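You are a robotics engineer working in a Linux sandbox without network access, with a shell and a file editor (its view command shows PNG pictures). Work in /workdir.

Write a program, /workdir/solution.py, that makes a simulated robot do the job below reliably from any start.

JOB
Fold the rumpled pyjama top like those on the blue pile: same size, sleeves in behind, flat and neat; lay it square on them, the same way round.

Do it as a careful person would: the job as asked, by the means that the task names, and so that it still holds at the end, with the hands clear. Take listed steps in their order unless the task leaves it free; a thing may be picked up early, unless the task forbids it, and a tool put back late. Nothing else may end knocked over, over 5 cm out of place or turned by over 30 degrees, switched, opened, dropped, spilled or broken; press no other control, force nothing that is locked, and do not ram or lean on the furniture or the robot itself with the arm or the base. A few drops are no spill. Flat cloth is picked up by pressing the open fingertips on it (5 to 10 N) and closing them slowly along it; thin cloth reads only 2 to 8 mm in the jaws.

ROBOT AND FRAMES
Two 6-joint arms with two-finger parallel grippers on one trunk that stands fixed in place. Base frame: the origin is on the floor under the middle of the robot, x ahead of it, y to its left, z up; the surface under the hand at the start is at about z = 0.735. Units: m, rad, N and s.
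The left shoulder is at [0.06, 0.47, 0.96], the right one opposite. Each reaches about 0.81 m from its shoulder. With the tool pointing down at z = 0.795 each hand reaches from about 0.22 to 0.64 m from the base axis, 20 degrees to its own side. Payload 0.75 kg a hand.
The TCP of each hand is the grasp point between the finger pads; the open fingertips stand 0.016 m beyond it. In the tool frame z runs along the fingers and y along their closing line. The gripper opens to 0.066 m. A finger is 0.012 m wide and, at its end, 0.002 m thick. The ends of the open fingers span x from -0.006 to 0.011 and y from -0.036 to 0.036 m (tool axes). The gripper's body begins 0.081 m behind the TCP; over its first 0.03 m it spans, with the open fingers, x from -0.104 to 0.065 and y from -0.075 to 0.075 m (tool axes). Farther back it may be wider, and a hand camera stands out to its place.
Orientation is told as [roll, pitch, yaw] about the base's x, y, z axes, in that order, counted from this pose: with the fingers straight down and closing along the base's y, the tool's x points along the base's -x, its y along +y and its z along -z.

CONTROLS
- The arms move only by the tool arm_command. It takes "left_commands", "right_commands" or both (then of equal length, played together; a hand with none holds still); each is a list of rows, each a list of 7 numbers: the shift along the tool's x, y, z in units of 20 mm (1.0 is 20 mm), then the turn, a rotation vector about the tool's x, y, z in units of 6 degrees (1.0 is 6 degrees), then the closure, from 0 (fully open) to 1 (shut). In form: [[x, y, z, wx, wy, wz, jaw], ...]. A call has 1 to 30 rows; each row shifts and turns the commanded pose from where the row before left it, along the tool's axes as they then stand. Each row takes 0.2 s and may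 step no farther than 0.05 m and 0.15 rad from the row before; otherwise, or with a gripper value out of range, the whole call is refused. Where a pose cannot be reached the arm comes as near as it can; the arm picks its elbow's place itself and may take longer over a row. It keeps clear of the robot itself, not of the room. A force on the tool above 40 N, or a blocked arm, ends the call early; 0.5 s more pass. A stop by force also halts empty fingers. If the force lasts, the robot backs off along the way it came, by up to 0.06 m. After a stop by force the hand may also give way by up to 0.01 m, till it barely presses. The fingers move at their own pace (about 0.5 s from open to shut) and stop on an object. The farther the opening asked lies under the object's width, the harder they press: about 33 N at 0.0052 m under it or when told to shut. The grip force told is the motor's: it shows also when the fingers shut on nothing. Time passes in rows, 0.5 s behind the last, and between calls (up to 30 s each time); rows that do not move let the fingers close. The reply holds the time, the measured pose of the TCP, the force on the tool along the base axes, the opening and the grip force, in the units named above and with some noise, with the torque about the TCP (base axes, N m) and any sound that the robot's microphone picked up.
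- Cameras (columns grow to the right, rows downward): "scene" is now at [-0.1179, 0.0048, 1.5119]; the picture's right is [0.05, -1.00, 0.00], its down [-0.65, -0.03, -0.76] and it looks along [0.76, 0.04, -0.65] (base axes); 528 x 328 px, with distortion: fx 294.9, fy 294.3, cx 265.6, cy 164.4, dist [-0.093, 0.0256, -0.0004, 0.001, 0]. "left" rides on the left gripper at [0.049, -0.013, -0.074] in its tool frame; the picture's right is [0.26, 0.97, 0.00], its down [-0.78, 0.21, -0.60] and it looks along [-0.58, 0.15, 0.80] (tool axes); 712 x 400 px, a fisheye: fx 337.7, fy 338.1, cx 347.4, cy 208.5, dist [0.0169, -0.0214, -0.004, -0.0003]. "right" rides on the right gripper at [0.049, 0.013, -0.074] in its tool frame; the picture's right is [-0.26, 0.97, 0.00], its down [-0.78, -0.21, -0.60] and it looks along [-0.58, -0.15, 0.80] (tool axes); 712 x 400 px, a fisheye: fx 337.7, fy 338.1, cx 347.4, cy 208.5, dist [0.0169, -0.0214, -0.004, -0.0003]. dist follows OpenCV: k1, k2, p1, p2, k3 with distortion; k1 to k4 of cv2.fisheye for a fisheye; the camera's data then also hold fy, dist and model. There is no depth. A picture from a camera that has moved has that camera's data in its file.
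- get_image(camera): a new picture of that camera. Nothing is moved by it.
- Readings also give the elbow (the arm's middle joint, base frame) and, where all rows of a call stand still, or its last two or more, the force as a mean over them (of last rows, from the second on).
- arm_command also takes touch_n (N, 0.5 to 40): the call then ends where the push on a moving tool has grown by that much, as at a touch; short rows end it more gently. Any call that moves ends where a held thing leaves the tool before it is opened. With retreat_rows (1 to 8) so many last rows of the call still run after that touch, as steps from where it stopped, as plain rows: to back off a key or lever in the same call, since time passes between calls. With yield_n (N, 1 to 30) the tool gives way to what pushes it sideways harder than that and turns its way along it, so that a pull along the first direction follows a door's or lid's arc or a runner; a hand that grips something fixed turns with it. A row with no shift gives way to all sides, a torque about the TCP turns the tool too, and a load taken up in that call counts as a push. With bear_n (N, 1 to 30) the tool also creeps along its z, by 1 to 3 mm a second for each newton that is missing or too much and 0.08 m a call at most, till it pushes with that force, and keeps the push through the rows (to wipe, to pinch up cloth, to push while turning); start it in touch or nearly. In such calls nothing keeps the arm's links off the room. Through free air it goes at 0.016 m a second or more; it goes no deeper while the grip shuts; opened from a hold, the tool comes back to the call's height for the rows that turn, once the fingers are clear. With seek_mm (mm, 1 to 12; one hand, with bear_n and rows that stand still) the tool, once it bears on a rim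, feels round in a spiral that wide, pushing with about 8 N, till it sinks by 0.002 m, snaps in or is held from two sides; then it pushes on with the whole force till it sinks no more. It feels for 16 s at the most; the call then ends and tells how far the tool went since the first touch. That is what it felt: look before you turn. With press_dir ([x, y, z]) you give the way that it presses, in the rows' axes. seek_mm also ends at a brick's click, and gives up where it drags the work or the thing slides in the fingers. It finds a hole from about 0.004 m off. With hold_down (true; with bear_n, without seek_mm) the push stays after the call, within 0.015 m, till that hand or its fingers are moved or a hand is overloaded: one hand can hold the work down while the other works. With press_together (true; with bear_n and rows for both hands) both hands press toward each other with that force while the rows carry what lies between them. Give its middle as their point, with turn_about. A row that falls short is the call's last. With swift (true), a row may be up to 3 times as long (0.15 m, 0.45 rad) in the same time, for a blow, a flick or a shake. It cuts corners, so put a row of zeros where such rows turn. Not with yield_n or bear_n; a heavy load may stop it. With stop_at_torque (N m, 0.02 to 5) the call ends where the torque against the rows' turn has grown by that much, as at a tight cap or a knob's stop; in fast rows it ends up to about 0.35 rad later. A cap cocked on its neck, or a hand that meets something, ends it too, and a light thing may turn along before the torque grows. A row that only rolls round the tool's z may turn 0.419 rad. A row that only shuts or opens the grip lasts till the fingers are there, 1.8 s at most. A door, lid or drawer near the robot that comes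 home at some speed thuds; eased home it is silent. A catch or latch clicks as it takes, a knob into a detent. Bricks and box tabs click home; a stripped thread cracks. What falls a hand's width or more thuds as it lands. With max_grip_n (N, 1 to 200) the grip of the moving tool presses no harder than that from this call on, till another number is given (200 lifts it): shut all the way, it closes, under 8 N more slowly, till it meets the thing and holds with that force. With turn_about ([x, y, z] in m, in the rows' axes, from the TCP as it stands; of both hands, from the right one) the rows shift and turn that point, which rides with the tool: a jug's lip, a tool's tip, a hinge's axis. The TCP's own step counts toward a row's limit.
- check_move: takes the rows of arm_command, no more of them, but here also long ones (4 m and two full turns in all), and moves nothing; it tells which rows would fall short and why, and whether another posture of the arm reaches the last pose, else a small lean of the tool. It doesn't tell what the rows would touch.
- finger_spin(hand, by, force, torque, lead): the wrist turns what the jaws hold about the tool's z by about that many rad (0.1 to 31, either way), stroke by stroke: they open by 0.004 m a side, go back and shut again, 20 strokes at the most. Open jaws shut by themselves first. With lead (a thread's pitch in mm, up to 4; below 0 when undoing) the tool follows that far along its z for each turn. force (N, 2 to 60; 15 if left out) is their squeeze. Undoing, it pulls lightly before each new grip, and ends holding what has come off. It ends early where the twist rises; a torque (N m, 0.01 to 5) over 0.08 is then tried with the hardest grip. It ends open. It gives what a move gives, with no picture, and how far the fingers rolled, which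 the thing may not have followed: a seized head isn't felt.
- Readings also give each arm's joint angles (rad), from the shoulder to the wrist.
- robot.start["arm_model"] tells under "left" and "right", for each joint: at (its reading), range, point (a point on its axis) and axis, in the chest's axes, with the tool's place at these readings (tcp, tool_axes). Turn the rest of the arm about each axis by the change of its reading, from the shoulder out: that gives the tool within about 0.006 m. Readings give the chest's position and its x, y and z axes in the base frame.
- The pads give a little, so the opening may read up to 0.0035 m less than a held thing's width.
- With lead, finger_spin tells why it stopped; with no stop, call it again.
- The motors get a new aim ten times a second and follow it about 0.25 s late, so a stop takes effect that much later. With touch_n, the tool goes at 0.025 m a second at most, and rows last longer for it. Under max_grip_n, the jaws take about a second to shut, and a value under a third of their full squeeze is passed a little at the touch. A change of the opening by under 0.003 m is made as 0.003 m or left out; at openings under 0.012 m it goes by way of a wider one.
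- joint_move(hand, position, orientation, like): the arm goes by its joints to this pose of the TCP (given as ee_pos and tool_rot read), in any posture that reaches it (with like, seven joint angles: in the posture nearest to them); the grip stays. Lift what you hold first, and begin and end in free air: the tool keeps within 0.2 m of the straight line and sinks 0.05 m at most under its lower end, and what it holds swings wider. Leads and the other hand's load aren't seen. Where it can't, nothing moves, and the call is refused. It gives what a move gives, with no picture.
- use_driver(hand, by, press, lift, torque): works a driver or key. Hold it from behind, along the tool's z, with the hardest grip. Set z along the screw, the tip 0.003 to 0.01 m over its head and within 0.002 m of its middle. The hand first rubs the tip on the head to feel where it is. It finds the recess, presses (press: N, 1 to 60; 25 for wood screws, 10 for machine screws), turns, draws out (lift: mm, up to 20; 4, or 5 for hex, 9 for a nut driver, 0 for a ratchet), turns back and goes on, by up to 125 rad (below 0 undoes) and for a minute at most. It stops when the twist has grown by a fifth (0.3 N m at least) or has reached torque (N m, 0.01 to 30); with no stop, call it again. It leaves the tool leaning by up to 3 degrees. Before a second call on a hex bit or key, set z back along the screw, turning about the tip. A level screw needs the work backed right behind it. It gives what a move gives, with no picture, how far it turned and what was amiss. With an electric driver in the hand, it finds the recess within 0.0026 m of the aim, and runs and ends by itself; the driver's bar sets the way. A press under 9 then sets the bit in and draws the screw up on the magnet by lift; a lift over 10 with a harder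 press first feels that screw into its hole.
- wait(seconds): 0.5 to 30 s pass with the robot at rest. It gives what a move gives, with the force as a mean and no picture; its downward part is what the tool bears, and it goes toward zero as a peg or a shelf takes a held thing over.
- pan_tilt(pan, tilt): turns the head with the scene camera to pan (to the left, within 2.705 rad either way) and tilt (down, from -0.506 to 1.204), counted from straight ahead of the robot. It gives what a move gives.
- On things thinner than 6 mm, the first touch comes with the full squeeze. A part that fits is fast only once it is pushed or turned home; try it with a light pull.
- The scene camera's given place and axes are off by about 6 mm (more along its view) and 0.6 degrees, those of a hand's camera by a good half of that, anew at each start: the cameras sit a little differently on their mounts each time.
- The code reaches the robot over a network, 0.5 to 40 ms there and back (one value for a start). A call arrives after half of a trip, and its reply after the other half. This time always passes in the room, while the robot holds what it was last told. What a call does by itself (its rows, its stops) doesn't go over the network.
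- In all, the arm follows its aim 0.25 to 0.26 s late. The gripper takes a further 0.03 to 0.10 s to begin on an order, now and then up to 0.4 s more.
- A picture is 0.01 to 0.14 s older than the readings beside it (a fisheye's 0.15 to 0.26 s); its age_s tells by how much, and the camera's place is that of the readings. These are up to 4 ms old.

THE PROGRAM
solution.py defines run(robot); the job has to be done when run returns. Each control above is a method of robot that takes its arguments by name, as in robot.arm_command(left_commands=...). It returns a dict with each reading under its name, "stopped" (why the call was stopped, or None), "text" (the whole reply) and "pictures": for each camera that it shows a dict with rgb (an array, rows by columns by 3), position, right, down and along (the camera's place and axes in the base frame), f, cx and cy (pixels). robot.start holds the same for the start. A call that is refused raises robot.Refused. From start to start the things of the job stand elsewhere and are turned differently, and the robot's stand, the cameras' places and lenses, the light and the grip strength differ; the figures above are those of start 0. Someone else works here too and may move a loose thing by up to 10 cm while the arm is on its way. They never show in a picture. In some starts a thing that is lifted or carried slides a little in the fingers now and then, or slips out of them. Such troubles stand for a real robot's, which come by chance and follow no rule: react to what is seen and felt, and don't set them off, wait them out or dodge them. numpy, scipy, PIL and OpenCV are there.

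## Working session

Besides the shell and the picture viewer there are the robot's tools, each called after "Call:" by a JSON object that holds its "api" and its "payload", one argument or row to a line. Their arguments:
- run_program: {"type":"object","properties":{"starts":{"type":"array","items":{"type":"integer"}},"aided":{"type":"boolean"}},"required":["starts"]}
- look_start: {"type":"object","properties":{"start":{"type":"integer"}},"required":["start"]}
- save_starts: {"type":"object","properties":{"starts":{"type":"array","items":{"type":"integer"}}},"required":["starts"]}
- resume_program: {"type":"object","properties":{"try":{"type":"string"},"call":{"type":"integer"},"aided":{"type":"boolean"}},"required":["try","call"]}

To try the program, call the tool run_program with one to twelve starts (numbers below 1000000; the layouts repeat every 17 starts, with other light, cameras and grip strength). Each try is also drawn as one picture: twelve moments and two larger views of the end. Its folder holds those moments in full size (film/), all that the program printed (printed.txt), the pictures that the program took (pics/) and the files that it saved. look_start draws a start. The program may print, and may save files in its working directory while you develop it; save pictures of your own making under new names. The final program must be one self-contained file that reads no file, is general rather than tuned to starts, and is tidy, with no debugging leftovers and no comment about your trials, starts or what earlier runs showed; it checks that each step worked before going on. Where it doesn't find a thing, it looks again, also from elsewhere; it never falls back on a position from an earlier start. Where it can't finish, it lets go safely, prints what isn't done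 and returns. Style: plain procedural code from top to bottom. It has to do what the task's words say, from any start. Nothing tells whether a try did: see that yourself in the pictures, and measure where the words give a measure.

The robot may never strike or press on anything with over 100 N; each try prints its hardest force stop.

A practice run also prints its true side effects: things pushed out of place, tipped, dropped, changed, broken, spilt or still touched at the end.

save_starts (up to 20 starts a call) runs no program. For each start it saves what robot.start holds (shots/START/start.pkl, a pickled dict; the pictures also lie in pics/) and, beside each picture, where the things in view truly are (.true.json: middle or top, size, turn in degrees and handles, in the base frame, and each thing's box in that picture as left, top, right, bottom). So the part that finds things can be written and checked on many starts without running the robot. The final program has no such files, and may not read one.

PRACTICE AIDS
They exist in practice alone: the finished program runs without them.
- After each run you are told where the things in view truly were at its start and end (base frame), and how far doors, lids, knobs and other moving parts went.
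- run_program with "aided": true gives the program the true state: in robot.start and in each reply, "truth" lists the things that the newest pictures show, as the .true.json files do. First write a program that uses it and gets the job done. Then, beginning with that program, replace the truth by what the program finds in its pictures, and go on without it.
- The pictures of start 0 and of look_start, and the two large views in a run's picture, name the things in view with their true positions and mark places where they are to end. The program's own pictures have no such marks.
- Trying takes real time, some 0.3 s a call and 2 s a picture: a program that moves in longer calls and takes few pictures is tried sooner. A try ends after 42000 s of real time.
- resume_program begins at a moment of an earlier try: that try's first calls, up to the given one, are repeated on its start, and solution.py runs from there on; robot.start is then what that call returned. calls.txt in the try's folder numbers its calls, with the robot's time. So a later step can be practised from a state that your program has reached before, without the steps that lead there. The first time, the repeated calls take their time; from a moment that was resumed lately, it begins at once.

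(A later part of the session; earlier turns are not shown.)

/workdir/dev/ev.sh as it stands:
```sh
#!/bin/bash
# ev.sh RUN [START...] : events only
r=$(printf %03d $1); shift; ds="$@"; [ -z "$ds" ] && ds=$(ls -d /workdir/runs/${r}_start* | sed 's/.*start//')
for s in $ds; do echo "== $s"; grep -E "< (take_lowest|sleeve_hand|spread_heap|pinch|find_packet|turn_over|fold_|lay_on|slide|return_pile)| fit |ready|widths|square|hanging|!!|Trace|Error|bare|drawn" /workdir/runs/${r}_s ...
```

```bash
cd /workdir/dev && cat p4_pinch.py p5_fold.py p6_pile.py p8_begin.py
```

```text
# ---------------------------------------------------------------- pinching cloth off the table

WIGGLE = 0.0012         # a row that only shuts the grip would wait for the fingers


def tip_pose(hand, spot, height, yaw, lean):
    """The pose that puts the fingertips at this height over the spot, leaning more than asked if it has to."""
    tips, lean = at(spot, TABLE_Z + height), np.array(lean, float)
    point = tips + FINGERTIP[2] * UP
    while (unit(lean) @ direction(arm_heading(hand, tips)) > 0.65 and np.linalg.norm(lean) < 0.75 + 2 * height
           and posture(hand, point, *leaning(hand, tips, yaw, lean)[:2])[0] > WRIST_REACH):
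        lean += 0.02 * unit(lean)
    angles = within_reach(hand, point, leaning(hand, tips, yaw, lean))[1]
    return tips - tool_axes(hand, tips, angles) @ FINGERTIP, angles


def plan_grip(hand, spot, closing, opening, leeway, facing=None, dip=0.0):
    """The most upright grip that closes along a heading, the fingertip on that side lower by the angle `dip`; or None."""
    point, radial = at(spot, TABLE_Z + 0.035), arm_heading(hand, spot)
    facing = radial if facing is None else facing
    grips = []
    for miss in np.linspace(-leeway, leeway, 11):
        yaw, out = facing + wrap(2 * (closing + np.pi / 2 - facing)) / 2 + miss, direction(closing + miss)
        for pitch in np.arange(0.0, 0.75, 0.02) * np.sign(np.cos(yaw - radial)):
            lean = pitch * direction(yaw) - dip * out
            if posture(hand, point, *leaning(hand, point, yaw, lean)[:2])[0] < WRIST_REACH - 0.008:
                grips.append({"spot": np.array(spot), "yaw": yaw, "lean": lean, "out": out, "dip": dip,
                              "opening": opening, "cost": pitch ** 2 + miss ** 2})
                break
    return min(grips, key=lambda grip: grip["cost"], default=None)


def plan_edge_grip(hand, inner, out, opening, leeway, facing=None, dip=0.0):
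    """A grip with one fingertip on the inner spot and the other beyond the cloth's edge, toward the heading `out`."""
    grip = plan_grip(hand, inner + opening / 2 * direction(out), out, opening, leeway, facing, dip)
    return grip and dict(grip, spot=inner + opening / 2 * grip["out"], inner=inner)


def grip_pose(hand, grip, height, shift=0.0):
    return tip_pose(hand, grip["spot"] + shift, height, grip["yaw"], grip["lean"])


def find_again(pic, view, spot, expected=(0.0, 0.0), span=35):
    """How far from its place in the view a picture shows the cloth around a spot (within span mm of the expected)."""
    wide = np.stack(np.meshgrid(*[np.arange(-85 - span, 86 + span) * 0.001] * 2, indexing="ij"), axis=-1)
    near = wide[span:-span, span:-span]
    points = np.dstack([spot + expected + near, np.full(near.shape[:2], view["z"])])
    blue = sample(pic, blueness(pic), points)
    usable = (sample(pic, lit_pixels(pic), points) > 0.9) & (points[..., 0] > state["edge"] + 0.01)
    usable &= lookup(ndimage.binary_dilation(view["hidden"], iterations=8), points[..., :2]) < 0.5
    seen = usable * ((blue > 0.6) * 1.0 - (blue < 0.25)) * np.exp(-(near ** 2).sum(axis=-1) / 0.08 ** 2)
    known = np.clip(lookup(depth_in(view["mask"]), spot + wide) / 0.004, -1, 1)
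    shifts = wide[85:-85, 85:-85]
    score = cv2.matchTemplate(known.astype(np.float32), seen.astype(np.float32), cv2.TM_CCORR)
    score -= 300 * ((shifts / (0.001 * span)) ** 2).sum(axis=-1)
    best = np.unravel_index(score.argmax(), score.shape)
    return expected - shifts[best] if score[best] > 0.75 * np.abs(seen).sum() else None


def press_and_close(grips, view):
    follow({hand: (*grip_pose(hand, grip, 0.13), closure(grip["opening"])) for hand, grip in grips.items()},
           {hand: grip_pose(hand, grip, 0.045) for hand, grip in grips.items()}, rest=1)
    for hand, grip in grips.items():
        grip["offset"] = find_again(picture(hand), view, grip["spot"])
        if grip["offset"] is None:
            return False
        add_sighting(view["pic"], at(grip["spot"], view["z"]), at(grip["spot"] + grip["offset"], view["z"]))
        grip["spot"] = grip["spot"] + grip["offset"]
    take_bearings(grips)
    follow({hand: grip_pose(hand, grip, view["z"] - TABLE_Z + 0.014) for hand, grip in grips.items()}, step=0.02)
    settle(grips)
    shares = [1.0] * 7 + [0.86, 0.72, 0.58, 0.44, 0.3, 0.0]
    paths = {hand: [(place(hand) + WIGGLE * measured(hand)[1][:, 0] * (row > 6 and row % 2)
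                     - (1 - share) * grip["opening"] / 2 * grip["dip"] * UP, angles_of(hand), closure(share * grip["opening"]))
                    for row, share in enumerate(shares)] for hand, grip in grips.items()}
    down = unit(sum(-measured(hand)[1][2] for hand in grips))
    play(paths, bear_n=7.0, press_dir=[float(v) for v in down])
    for hand, grip in grips.items():
        grip["spot"] = (measured(hand)[0] + measured(hand)[1] @ FINGERTIP)[:2]
    return all(holding(hand) for hand in grips)


def pinch(grips, view):
    """Press the open fingertips on the cloth and close them slowly; rise again unless both hands have it."""
    if None in grips.values():
        return False
    if press_and_close(grips, view):
        return True
    let_go()
    return False


def wipe_off(ways):
    """Loosen the grip and move on, so that the held ends slip out and are wiped flat; then rise."""
    follow({hand: (place(hand) + at(0.002 * way, 0.0), angles_of(hand), closure(0.016)) for hand, way in ways.items()},
           {hand: (place(hand) + at(0.004 * way, 0.0), angles_of(hand)) for hand, way in ways.items()},
           {hand: (place(hand) + at(0.04 * way, 0.0), angles_of(hand)) for hand, way in ways.items()}, step=0.014)
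    rise(ways, 0.1)


# ---------------------------------------------------------------- folding

HEM_SHORT = 0.01        # of the nape, where the hem is laid
HEM_INSET, SHOULDER_INSET = 0.026, 0.042
SIDE_INSET = 0.022
OPENING = 0.05


def inside_corner(mask, start, end, aside, from_end, from_side):
    """The spot that lies so far within the cloth's outline toward the headings `end` and `aside`."""
    spot = start + (way_out(mask, start, aside) - from_side) * direction(aside)
    return spot + (way_out(mask, spot, end) - from_end) * direction(end)


def fold_line_grips(view, fit):
    """Grips at both ends of the far fold line; where the hem is not spread, its far corner serves for that end."""
    mask, across = view["mask"], fit["angle"] + np.pi / 2
    grips = {"right": plan_grip("right", on_top(fit, (FOLD_LINE, -SHOULDER_INSET)), across, OPENING, 1.5)}
    if fit["shows"]["hem", FAR] > 0.6:
        spot = inside_corner(mask, on_top(fit, (0.08, 0.04 - LENGTH)), fit["angle"] + np.pi, across, HEM_INSET, BODY - FOLD_LINE)
        grips["left"] = plan_grip("left", spot, across, OPENING, 1.5)
    else:
        corner = on_top(fit, (BODY, -LENGTH))
        tip, inner = tip_of(mask & (np.linalg.norm(MAP_XY - corner, axis=-1) < 0.09), unit(corner - fit["nape"]), 0.05)
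        grips["left"] = plan_edge_grip("left", tip + 0.032 * unit(inner - tip), heading(tip - inner), 0.042, 1.5)
    return grips


def crosswise_hold(grips):
    """A function for the poses that stretch a pinched line across the free part of the table."""
    gap = np.linalg.norm(grips["left"]["spot"] - grips["right"]["spot"]) + 0.016
    hem_y = min(state["lane"][1] - 0.036, 0.14)
    ys = {"left": hem_y, "right": hem_y - gap}
    course = heading(grips["left"]["spot"] - grips["right"]["spot"]) - np.pi / 2
    yaws = {hand: grip["yaw"] - course for hand, grip in grips.items()}

    def hold(way, height, pitch):
        return {hand: tip_pose(hand, (state["edge"] + way, ys[hand]), height, yaws[hand], (pitch, 0.0)) for hand in HANDS}
    return hold


def turn_over(view, fit):
    """Lift the top by one fold line and draw it onto the table: it lies turned over, with that side folded onto it."""
    grips = fold_line_grips(view, fit)
    if not pinch(grips, view):
        return False
    hold = crosswise_hold(grips)
    follow({hand: grip_pose(hand, grip, 0.1) for hand, grip in grips.items()}, hold(0.27, 0.46, 0.9), rest=2)
    if not all(holding(hand) for hand in HANDS):
        put_down()
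        return True
    note_view()
    follow(hold(0.42, 0.37, 1.1), hold(0.33, 0.25, 0.9), hold(0.095, 0.045, 0.42), hold(0.045, 0.018, 0.3))
    let_go()
    return True


def fold_side(view, fit):
    """Fold the open side over the back, by its sleeve and its corner of the hem."""
    mask, out = view["mask"], fit["angle"] + np.pi / 2
    outward = direction(out)
    hem = inside_corner(mask, on_top(fit, (0.1, 0.03 - LENGTH)), fit["angle"] + np.pi, out, 0.02, 0.038)
    sleeve = on_top(fit, (0.18, -0.104))
    sleeve += (way_out(mask, sleeve, out) - 0.032) * outward
    grips = {"left": plan_edge_grip("left", hem, out, OPENING, 0.6), "right": plan_edge_grip("right", sleeve, out - 0.25, OPENING, 0.6)}
    radius = {"left": way_out(mask, hem, out + np.pi) - PILE_SIZE[1] + 0.004,
              "right": way_out(mask, sleeve, out + np.pi) - PILE_SIZE[1] - 0.005}
    note('radius', radius)
    if not pinch(grips, view):
        return False

    def over(share, rise, height, lean):
        return {hand: tip_pose(hand, grip["spot"] - share * (2 * radius[hand] + 0.02) * outward, rise * (radius[hand] + 0.025) + height,
                               grip["yaw"], (1 - lean) * grip["lean"] + 0.5 * lean * outward) for hand, grip in grips.items()}
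    follow(over(0.05, 0.45, 0.035, 0.0), over(0.45, 0.7, 0.03, 0.4), over(0.8, 0.3, 0.025, 0.9), over(1.0, 0.0, 0.02, 1.0), step=0.025)
    settle(HANDS)
    note_view(HANDS)
    let_go(0.05)
    return True


def fold_hem_over(view, fit):
    """Lift the hem by its corners, which draws the collar within reach, and lay it on the shoulders."""
    mask, along, end = view["mask"], direction(fit["angle"]), fit["angle"] + np.pi
    middle, grips, depths = on_top(fit, (0.0, 0.04 - LENGTH)), {}, {"left": 0.038, "right": 0.029}
    for hand, slant, from_side in (("left", 0.0, SIDE_INSET), ("right", 0.78, 0.036)):
        inner = inside_corner(mask, middle, end, end - SIDE[hand] * np.pi / 2, depths[hand], from_side)
        grips[hand] = plan_edge_grip(hand, inner, end + slant, OPENING, 0.5, dip=0.1)
    if not pinch(grips, view):
        return False

    def hold(spots, way, height, share):
        poses, lean = {}, {"left": 0.25, "right": 0.65 - 0.3 * share}       # the lean keeps the hands apart
        for hand, grip in grips.items():
            spot = spots[hand] + way * along
            yaw = grip["yaw"] - 2 * share * wrap(heading(grip["out"]) - end)
            poses[hand] = tip_pose(hand, spot, height, yaw, (1 - share) * grip["lean"] + share * lean[hand] * direction(arm_heading(hand, spot)))
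        return poses
    starts = {hand: grip["inner"] + grip["offset"] for hand, grip in grips.items()}
    follow(hold(starts, -0.02, 0.1, 0.2), hold(starts, -0.06, 0.215, 0.4), hold(starts, 0.07, 0.14, 0.6), step=0.035, rest=1)
    drawn = find_again(dict(view["pic"], rgb=picture("scene")["rgb"]), view, fit["nape"] - 0.02 * along, -0.145 * along, 70)
    if drawn is None:
        drawn = -0.145 * along
    hem_middle = in_top(fit, middle + (way_out(mask, middle, end - np.pi / 2) - way_out(mask, middle, end + np.pi / 2)) / 2 * direction(end - np.pi / 2))[0]
    offset = np.mean([grip["offset"] for grip in grips.values()], axis=0)
    goals = {hand: on_top(fit, (in_top(fit, grip["inner"])[0] - hem_middle + 0.006 * SIDE[hand], -HEM_SHORT - depths[hand])) + drawn + offset
             for hand, grip in grips.items()}
    note('drawn', drawn, goals)
    take_bearings(HANDS)
    follow(hold(goals, -0.03, 0.09, 0.9), hold(goals, 0.003, 0.05, 1.0), hold(goals, 0.003, 0.027, 1.0), step=0.03)
    settle(HANDS)
    note_view(HANDS)
    wipe_off({"left": along, "right": direction(fit["angle"] - 0.5)})
    return True


# ---------------------------------------------------------------- onto the pile

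HALF_LENGTH = 0.209     # of the folded top if its hem lies on the nape
PRINT_BACK = 0.05       # from the middle of a folded top to its print


def find_packet(mask, near_angle):
    """The rectangle around the folded top: its middle, its heading, its size and how well the top fills it."""
    cloth = MAP_XY[mask]
    boxes = []
    for angle in near_angle + np.radians(np.arange(-40, 41)):
        ends = np.percentile(np.stack(box_coordinates(0.0, angle, cloth)), [1, 99], axis=1)
        size = (ends[1] - ends[0]) / 0.98
        middle = ends.mean(axis=0) @ np.stack([direction(angle), direction(angle + np.pi / 2)])
        boxes.append({"centre": middle, "angle": angle, "size": size, "fill": len(cloth) * CELL ** 2 / size.prod()})
    return max(boxes, key=lambda box: box["fill"])


def print_centre(pic, box, z):
    """The middle of the pale print on a folded top that lies at height z; None if it doesn't show."""
    near = box["centre"] - PRINT_BACK * direction(box["angle"])
    grid = np.stack(np.meshgrid(*[np.arange(-100, 101) * 0.001] * 2, indexing="ij"), axis=-1)
    points = np.dstack([near + grid, np.full(grid.shape[:2], z)])
    blue, light = sample(pic, blueness(pic), points), sample(pic, hues(pic)[2], points)
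    if (blue > 0.7).mean() < 0.2:
        return None
    pale = (blue < 0.6) & (light > 1.15 * np.median(light[blue > 0.7]))
    labels, _ = ndimage.label(pale)
    pale &= ~np.isin(labels, np.hstack([labels[0], labels[-1], labels[:, 0], labels[:, -1]]))
    if pale.sum() < 700:
        return None
    corners = cv2.minAreaRect(np.argwhere(largest(ndimage.binary_closing(pale, iterations=4))).astype(np.float32))
    return near + (np.array(corners[0]) - 100) * 0.001


def still_there(box, z):
    """Whether a folded top still lies where it was seen, as far as the arm leaves it in view."""
    pic = picture("scene")
    along, across = box_coordinates(box["centre"], box["angle"])
    rim = (np.abs(beyond_folded_top(along, across) + 0.027) < 0.007) & (np.hypot(along + PRINT_BACK, across) > 0.065)
    rim &= sample(pic, lit_pixels(pic), map_points(z)) > 0.9
    bare = sample(pic, blueness(pic), map_points(z))[rim] < 0.25
    note('bare', bare.sum(), len(bare))
    return bare.sum() <= 0.12 * len(bare)


def out_of_place(box, goal, distance, angle):
    return np.linalg.norm(box["centre"] - goal["centre"]) > distance or abs(wrap(box["angle"] - goal["angle"])) > angle


def slide(hand, box, top, goal):
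    """Press the open fingertips on the middle of a flat thing and move it over the table; False if it has gone."""
    spot, turn = box["centre"], wrap(goal["angle"] - box["angle"])
    way = goal["centre"] - spot + 0.016 * unit(goal["centre"] - spot)       # the hand and the thing lag behind
    turn += 0.1 * np.tanh(turn / 0.1)
    yaw = (arm_heading(hand, spot) + arm_heading(hand, spot + way) - turn) / 2

    def pose(share, height):
        return (*tip_pose(hand, spot + share * way, top - TABLE_Z + height, yaw + share * turn, (0.0, 0.0)), 0.0)
    follow({hand: pose(0.0, 0.1)}, {hand: pose(0.0, 0.012)})
    found = still_there(box, top)
    if found:
        count = int(max(np.linalg.norm(way) / 0.02, abs(turn) / 0.09)) + 1
        shares = np.append(np.zeros(5), np.linspace(0, 1, min(count + 1, 25)))
        play({hand: [pose(share, 0.012) for share in shares]}, bear_n=14.0)
    rise([hand], 0.11)
    return found


def slide_pile(goal):
    moved = slide("left", state["pile"], pile_top(), goal)
    if moved:
        state["home"] = state["home"] or state["pile"]
        state["pile"] = goal
    return moved


def return_pile():
    """Slide the pile back to where it stood; True if it is seen there."""
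    for _ in range(4):
        park()
        seen = locate_pile(table_picture())
        if not state["home"] or not out_of_place(state["pile"], state["home"], 0.03, 0.3):
            state["home"] = None
            return seen
        slide_pile(state["home"])
    park()
    return False


def lay_on_pile(view, packet, pile_print):
    """Lift the folded top by both corners of its open end and lay it on the pile, its front up."""
    mask, end, grips = view["mask"], packet["angle"], {}
    middle = packet["centre"] + 0.06 * direction(end)
    depth = np.clip(2 * (packet["size"][0] - HALF_LENGTH) + 0.02, 0.044, 0.054)     # as far as to the hem
    opening = min(depth + 0.014, FULL_OPENING)
    for hand in HANDS:
        inner = inside_corner(mask, middle, end, end - SIDE[hand] * np.pi / 2, depth, SIDE_INSET + 0.004)
        grips[hand] = plan_edge_grip(hand, inner, end, opening, 0.3, SIDE[hand] * np.pi / 2, dip=0.26)
    if not pinch(grips, view):
        return False
    pile = state["pile"]
    if not still_there(pile, PILE_TOP):
        let_go()
        return False
    note_view(HANDS)
    held = {hand: box_coordinates(packet["centre"], end, grip["inner"]) for hand, grip in grips.items()}
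    hanging = packet["size"][0] / 2 + np.mean([along for along, _ in held.values()])

    pivot = pile["centre"] + (hanging - packet["size"][0] / 2) * direction(pile["angle"])

    def over_pile(angle, way, height, upright):
        poses = {}
        for hand, grip in grips.items():
            along, across = held[hand]
            along += packet["size"][0] / 2 - hanging
            spot = (pivot + grip["offset"] + (way + (1 - upright) * along) * direction(angle)
                    - (across - 0.003 * SIDE[hand]) * direction(angle + np.pi / 2))
            poses[hand] = tip_pose(hand, spot, PILE_TOP - TABLE_Z + height + upright * along, grip["yaw"] + wrap(angle - end - np.pi),
                                   0.05 * direction(arm_heading(hand, spot)))
        return poses
    follow(*[{hand: grip_pose(hand, grip, height, -way * direction(end)) for hand, grip in grips.items()}
             for way, height in ((0.02, 0.08), (0.08, hanging + 0.1))], step=0.035)
    angle, arc = pile["angle"], [(0.005 - hanging, hanging + 0.005, 1.0), (-0.13, 0.145, 0.8), (-0.035, 0.05, 0.2)]
    for attempt in range(3):
        if all(holding(hand) for hand in HANDS):
            follow(*[over_pile(angle, *step) for step in arc[::-1] if attempt],
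                   over_pile(angle, 0.01 - hanging, hanging + 0.05, 1.0), step=0.03, rest=2)
        if not all(holding(hand) for hand in HANDS):
            put_down()
            return False
        settle(HANDS)
        note_view()
        follow(*[over_pile(angle, *step) for step in arc], over_pile(angle, -0.006, 0.022, 0.0), step=0.025)
        settle(HANDS)
        spot = print_centre(picture("scene"), pile, PILE_TOP + THICKNESS)
        note('print', spot, pile_print)
        astray = 0.0 if spot is None else box_coordinates(pile_print, pile["angle"], spot)[1]
        if abs(astray) < 0.011:
            break
        angle += np.clip(astray / 0.14, -0.2, 0.2)
    wipe_off({hand: direction(angle) for hand in HANDS})
    return True


def lies_square(pile_print):
    """Whether the top on the pile shows its print over the pile's own, and nothing of it sticks out."""
    park()
    pic, pile = table_picture(), state["pile"]
    spot = print_centre(pic, pile, pile_top())
    stray = cloth_map(pic, pile_top())[0] & ~pile_shadow(pic, pile, pile_top(), 0.018)
    stray = ndimage.binary_opening(stray, np.ones((3, 3))).sum() * CELL ** 2
    note('square', spot, pile_print, stray)
    return spot is not None and np.abs(box_coordinates(pile_print, pile["angle"], spot)).max() < 0.022 and stray < 0.0003


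def take_off_pile():
    """Lift a badly laid top off the pile and put it down beside it."""
    for height in (0.007, 0.001):
        if grab("right", state["pile"]["centre"], PILE_TOP + height):
            follow({"right": (at(place("right"), 1.25), tilted(1.0))})
            put_down()
            state["stacked"] = False
            return True
    return False


# ---------------------------------------------------------------- the job

def begin(robot):
    state.clear()
    state.update(robot=robot, reading=robot.start, cast={}, aim={}, jaw={hand: 0.0 for hand in HANDS},
                 ways={hand: np.zeros(2) for hand in HANDS}, mount=np.zeros(6), sightings=[], pile=None, home=None, stacked=False)
    for hand in HANDS:
        aim_as_measured(hand)
    for camera, pic in robot.start["pictures"].items():
        learn_table_colour(dict(pic, camera=camera))


def widths_along(view, fit):
    spots = on_top(fit, [(0.0, -way) for way in (0.05, 0.13, 0.21, 0.3, 0.39)])
    return np.array([sum(way_out(view["mask"], spot, fit["angle"] + side * np.pi / 2) for side in (NEAR, FAR)) for spot in spots])


def fold_sides():
    """Turn the spread top over till it lies face down with one side folded in, then fold in the other."""
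    turned = False
    for _ in range(7):
        view = survey()
        if view is None:
            return None
        fit = fit_top(view["mask"], (NEAR,) if turned else (), COLLAR_RIGHT + 0.3 * (not turned))
        tell(fit)
        shows = fit["shows"]
        if shows["shoulder", FAR] < 0.6 or shows["sleeve", FAR] + shows["side", FAR] < 0.9:
            return None
        ready = turned and fit["score"] > 0.72 and fit["scale"][1] > 0.975 and min(shows.values()) > 0.65
        note('ready', ready, 'up', face_up(view, fit))
        if not ready or face_up(view, fit):
            turned = turn_over(view, fit) or turned
        elif fold_side(view, fit):
            return fit["angle"]
    return None


def fold_in_half(angle):
    """Check the strip that the folded sides leave, and fold it in half; the heading of its collar, or None."""
    for _ in range(3):
        view = survey()
        if view is None:
            return None
        fit = fit_top(view["mask"], (NEAR, FAR), angle)
        widths = widths_along(view, fit)
        tell(fit); note('widths', widths)
        if fit["score"] < 0.7 or np.abs(widths - PILE_SIZE[1]).max() > 0.022:
            return None
        if fold_hem_over(view, fit):
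            return fit["angle"]
    return None


def stack(angle):
    """Bring the folded top and the pile side by side, where both hands reach them, and lay the one on the other."""
    for _ in range(8):
        view = survey(0.014)
        if view is None:
            return False
        packet = find_packet(view["mask"], angle)
        if packet["fill"] < 0.88 or (np.abs(packet["size"] - PILE_SIZE) > [0.024, 0.022]).any():
            return False
        angle = packet["angle"]
        beside = {"centre": np.array([state["edge"] + 0.18, -0.14]), "angle": np.pi + 0.05}
        close = {"centre": np.array([state["edge"] + 0.135, 0.105]), "angle": 0.0}
        if out_of_place(packet, beside, 0.035, 0.25):
            if slide("right", packet, TABLE_Z + 0.01, beside):
                angle = beside["angle"]
        elif out_of_place(state["pile"], close, 0.035, 0.25):
            slide_pile(close)
        else:
            state["print"] = print_centre(view["pic"], state["pile"], PILE_TOP)
            if state["print"] is not None and lay_on_pile(view, packet, state["print"]):
                state["stacked"] = True
                return True
    return False


def finish(angle):
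    return angle is not None and stack(angle) and lies_square(state["print"])


def run(robot):
    begin(robot)
    done = False
    for attempt in range(V['attempts']):
        if state["stacked"] and not take_off_pile():
            break
        if state["home"]:
            return_pile()
        angle = fold_sides() if spread_heap() else None
        if angle is not None:
            angle = fold_in_half(angle)
        done = finish(angle)
        if done or state['reading']['t'] > V['time']:
            break
    back = return_pile()
    if not done:
        print("Not done: the top does not lie neatly folded on the pile.")
    if not back:
        print("Not done: the pile is not seen back in its place.")
```

```bash
cd /workdir/dev && ./ev.sh 32 | tr '|' '\n' | cut -c1-200
```

```text
== 0
25 tl=0.253
40 tl=0.415
43 hanging 0.3160377358490566 [0.484 -0.156] 320.6977998321272
56 fit 0.51 [0.429 -0.265] -78 [1.011 1.004] hem-1:0.0 hem1:0.1 nec-1:0.9 sid-1:0.0 sid1:0.9 sle-1:0.3 sle1:0.9
56 ready F up F
68 pinch=F
68 turn_over=F
72 fit 0.56 [0.435 -0.254] -78 [1.013 0.986] hem-1:0.0 hem1:0.2 sid-1:0.0 sle-1:0.3
72 ready F up F
84 pinch=F
84 turn_over=F
88 fit 0.58 [0.439 -0.251] -78 [1.014 0.976] hem-1:0.0 hem1:0.3 sid-1:0.0 sle-1:0.3
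88 ready F up F
112 fit 0.79 [0.367 -0.27 ] -96 [1.018 0.991] sho-1:0.8 sid-1:0.8
112 ready T up T
141 fit 0.96 [0.367 -0.251] -93 [0.991 0.988] hem1:0.9 sid1:0.9
141 ready T up F
154 pinch=F
154 fold_side=F
157 fit 0.93 [0.368 -0.25 ] -93 [0.993 0.987] hem1:0.9 sid1:0.9 sle1:0.9
157 ready T up F
169 pinch=F
169 fold_side=F
173 fit 0.97 [0.369 -0.25 ] -92 [0.992 0.986]
173 ready T up F
194 fit 0.90 [0.399 -0.246] -91 [1.018 0.988] nec1:0.9
194 widths [0.188 0.194 0.198 0.2 0.19 ]
209 drawn [0.022 0.138] {'left': array([0.505, -0.061]), 'right': array([0.358, -0.068])}
219 find_packet={centre:[0.445 -0.028], angle:-1.798, size:[0.211 0.208], fill:0.960}
223 bare 0 1434
233 find_packet={centre:[0.439 -0.137], angle:3.139, size:[0.218 0.198], fill:0.967}
235 bare 13 1376
244 find_packet={centre:[0.439 -0.136], angle:3.157, size:[0.218 0.199], fill:0.967}
254 bare 0 1366
271 square [0.307 0.1 ] [0.336 0.102] 0.00037999999999999997
275 bare 0 1161
283 return_pile=F

== 13
24 tl=0.264
43 tl=0.422
46 hanging 0.32547169811320753 [0.461 -0.169] 316.92848662302754
58 fit 0.57 [0.484 -0.256] -70 [1.019 0.983] hem-1:0.0 hem1:0.3 nec-1:0.9 sid-1:0.0 sle-1:0.6 sle1:0.9
58 ready F up F
82 fit 0.66 [0.367 -0.296] -96 [1.014 1.01 ] nec-1:0.9 sho-1:0.8 sid-1:0.6 sle1:0.8
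82 ready F up T
95 pinch=F
95 turn_over=F
99 fit 0.66 [0.378 -0.301] -94 [1.01 1.009] nec-1:0.7 sho-1:0.6 sid-1:0.6 sle1:0.9
99 ready F up T
123 fit 0.92 [0.364 -0.266] -93 [1.006 1.003]
123 ready T up F
144 fit 0.96 [0.387 -0.263] -93 [1.011 0.996] hem-1:0.9
144 widths [0.186 0.188 0.19 0.194 0.188]
153 !! right hand out of reach, approached as far as the arm can: row 7 (row 7: joint 2 at its end (1 is at the shoulder); short b
156 drawn [0.011 0.152] {'left': array([0.476, -0.06 ]), 'right': array([0.331, -0.061])}
165 find_packet={centre:[0.409 -0.006], angle:-1.707, size:[0.213 0.196], fill:0.965}
170 bare 0 1525
179 find_packet={centre:[0.435 -0.145], angle:3.069, size:[0.217 0.193], fill:0.975}
182 bare 0 1336
192 find_packet={centre:[0.435 -0.145], angle:3.087, size:[0.217 0.194], fill:0.974}
201 bare 40 1438
218 square None [0.326 0.097] 0.000168
222 bare 0 1270
231 return_pile=T

== 2
29 tl=0.169
46 tl=0.378
61 tl=0.435
64 hanging 0.5188679245283019 [0.491 0.1 ] 42.82421026997128
78 spread_heap=F
109 tl=0.331
127 tl=0.414
129 hanging 0.419811320754717 [0.483 -0.142] 323.73833924626797
141 fit 0.29 [0.514 -0.137] -42 [0.988 1.016] hem-1:0.0 hem1:0.0 sid-1:0.0 sid1:0.0 sle-1:0.8 sle1:0.1
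141 return_pile=T

== 5
29 tl=0.238
45 tl=0.414
55 spread_heap=F
83 tl=0.246
121 tl=None
130 spread_heap=F
134 return_pile=T

== 7
25 tl=0.223
54 tl=0.431
57 hanging 0.3867924528301887 [0.073 -0.148] 216.08742077833105
72 tl=0.407
75 hanging 0.3113207547169811 [0.058 -0.161] 213.86683905974766
103 tl=0.441
106 hanging 0.4386792452830189 [0.203 -0.069] 183.8280053500435
122 tl=0.453
125 hanging 0.25943396226415094 [0.36 -0.233] 289.24279855096165
137 fit 0.23 [0.529 -0.095] -39 [1.003 1.028] hem-1:0.0 hem1:0.0 nec1:0.5 sho1:0.0 sid-1:0.0 sid1:0.0 sle-1:0.6 sle1:0.2
137 return_pile=T

== 8
29 tl=0.238
43 tl=0.450
46 hanging 0.30660377358490565 [0.464 -0.166] 313.94114692312127
58 fit 0.67 [0.475 -0.261] -68 [1.019 0.951] hem-1:0.0 hem1:0.3 sid-1:0.0
58 ready F up F
81 fit 0.77 [0.358 -0.277] -95 [1.016 0.99 ] sho-1:0.8 sid-1:0.9
81 ready T up T
105 fit 0.89 [0.365 -0.26 ] -91 [0.984 0.998] hem-1:0.8 sid1:0.9 sle1:0.8
105 ready T up F
117 pinch=F
117 fold_side=F
120 fit 0.88 [0.362 -0.256] -93 [0.991 1.003] hem-1:0.9 sid1:0.9 sle1:0.6
120 ready F up F
148 fit 0.91 [0.356 -0.255] -91 [0.981 1.003] sle1:0.8
148 ready T up T
171 fit 0.90 [0.369 -0.264] -90 [0.992 1. ] sid1:0.9 sle1:0.8
171 ready T up F
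196 fit 0.99 [0.393 -0.258] -89 [1.005 1.003]
196 widths [0.188 0.18 0.188 0.19 0.194]
209 drawn [-0.004 0.154] {'left': array([0.47 , -0.053]), 'right': array([0.322, -0.066])}
218 find_packet={centre:[0.399 -0.012], angle:-1.636, size:[0.213 0.203], fill:0.968}
223 bare 0 1353
232 find_packet={centre:[0.432 -0.15 ], angle:3.139, size:[0.216 0.2 ], fill:0.966}
235 bare 0 1277
244 find_packet={centre:[0.432 -0.15 ], angle:3.122, size:[0.215 0.202], fill:0.966}
254 bare 0 1354
286 square [0.339 0.106] [0.335 0.097] 0.0
290 bare 0 1158
299 return_pile=T
```

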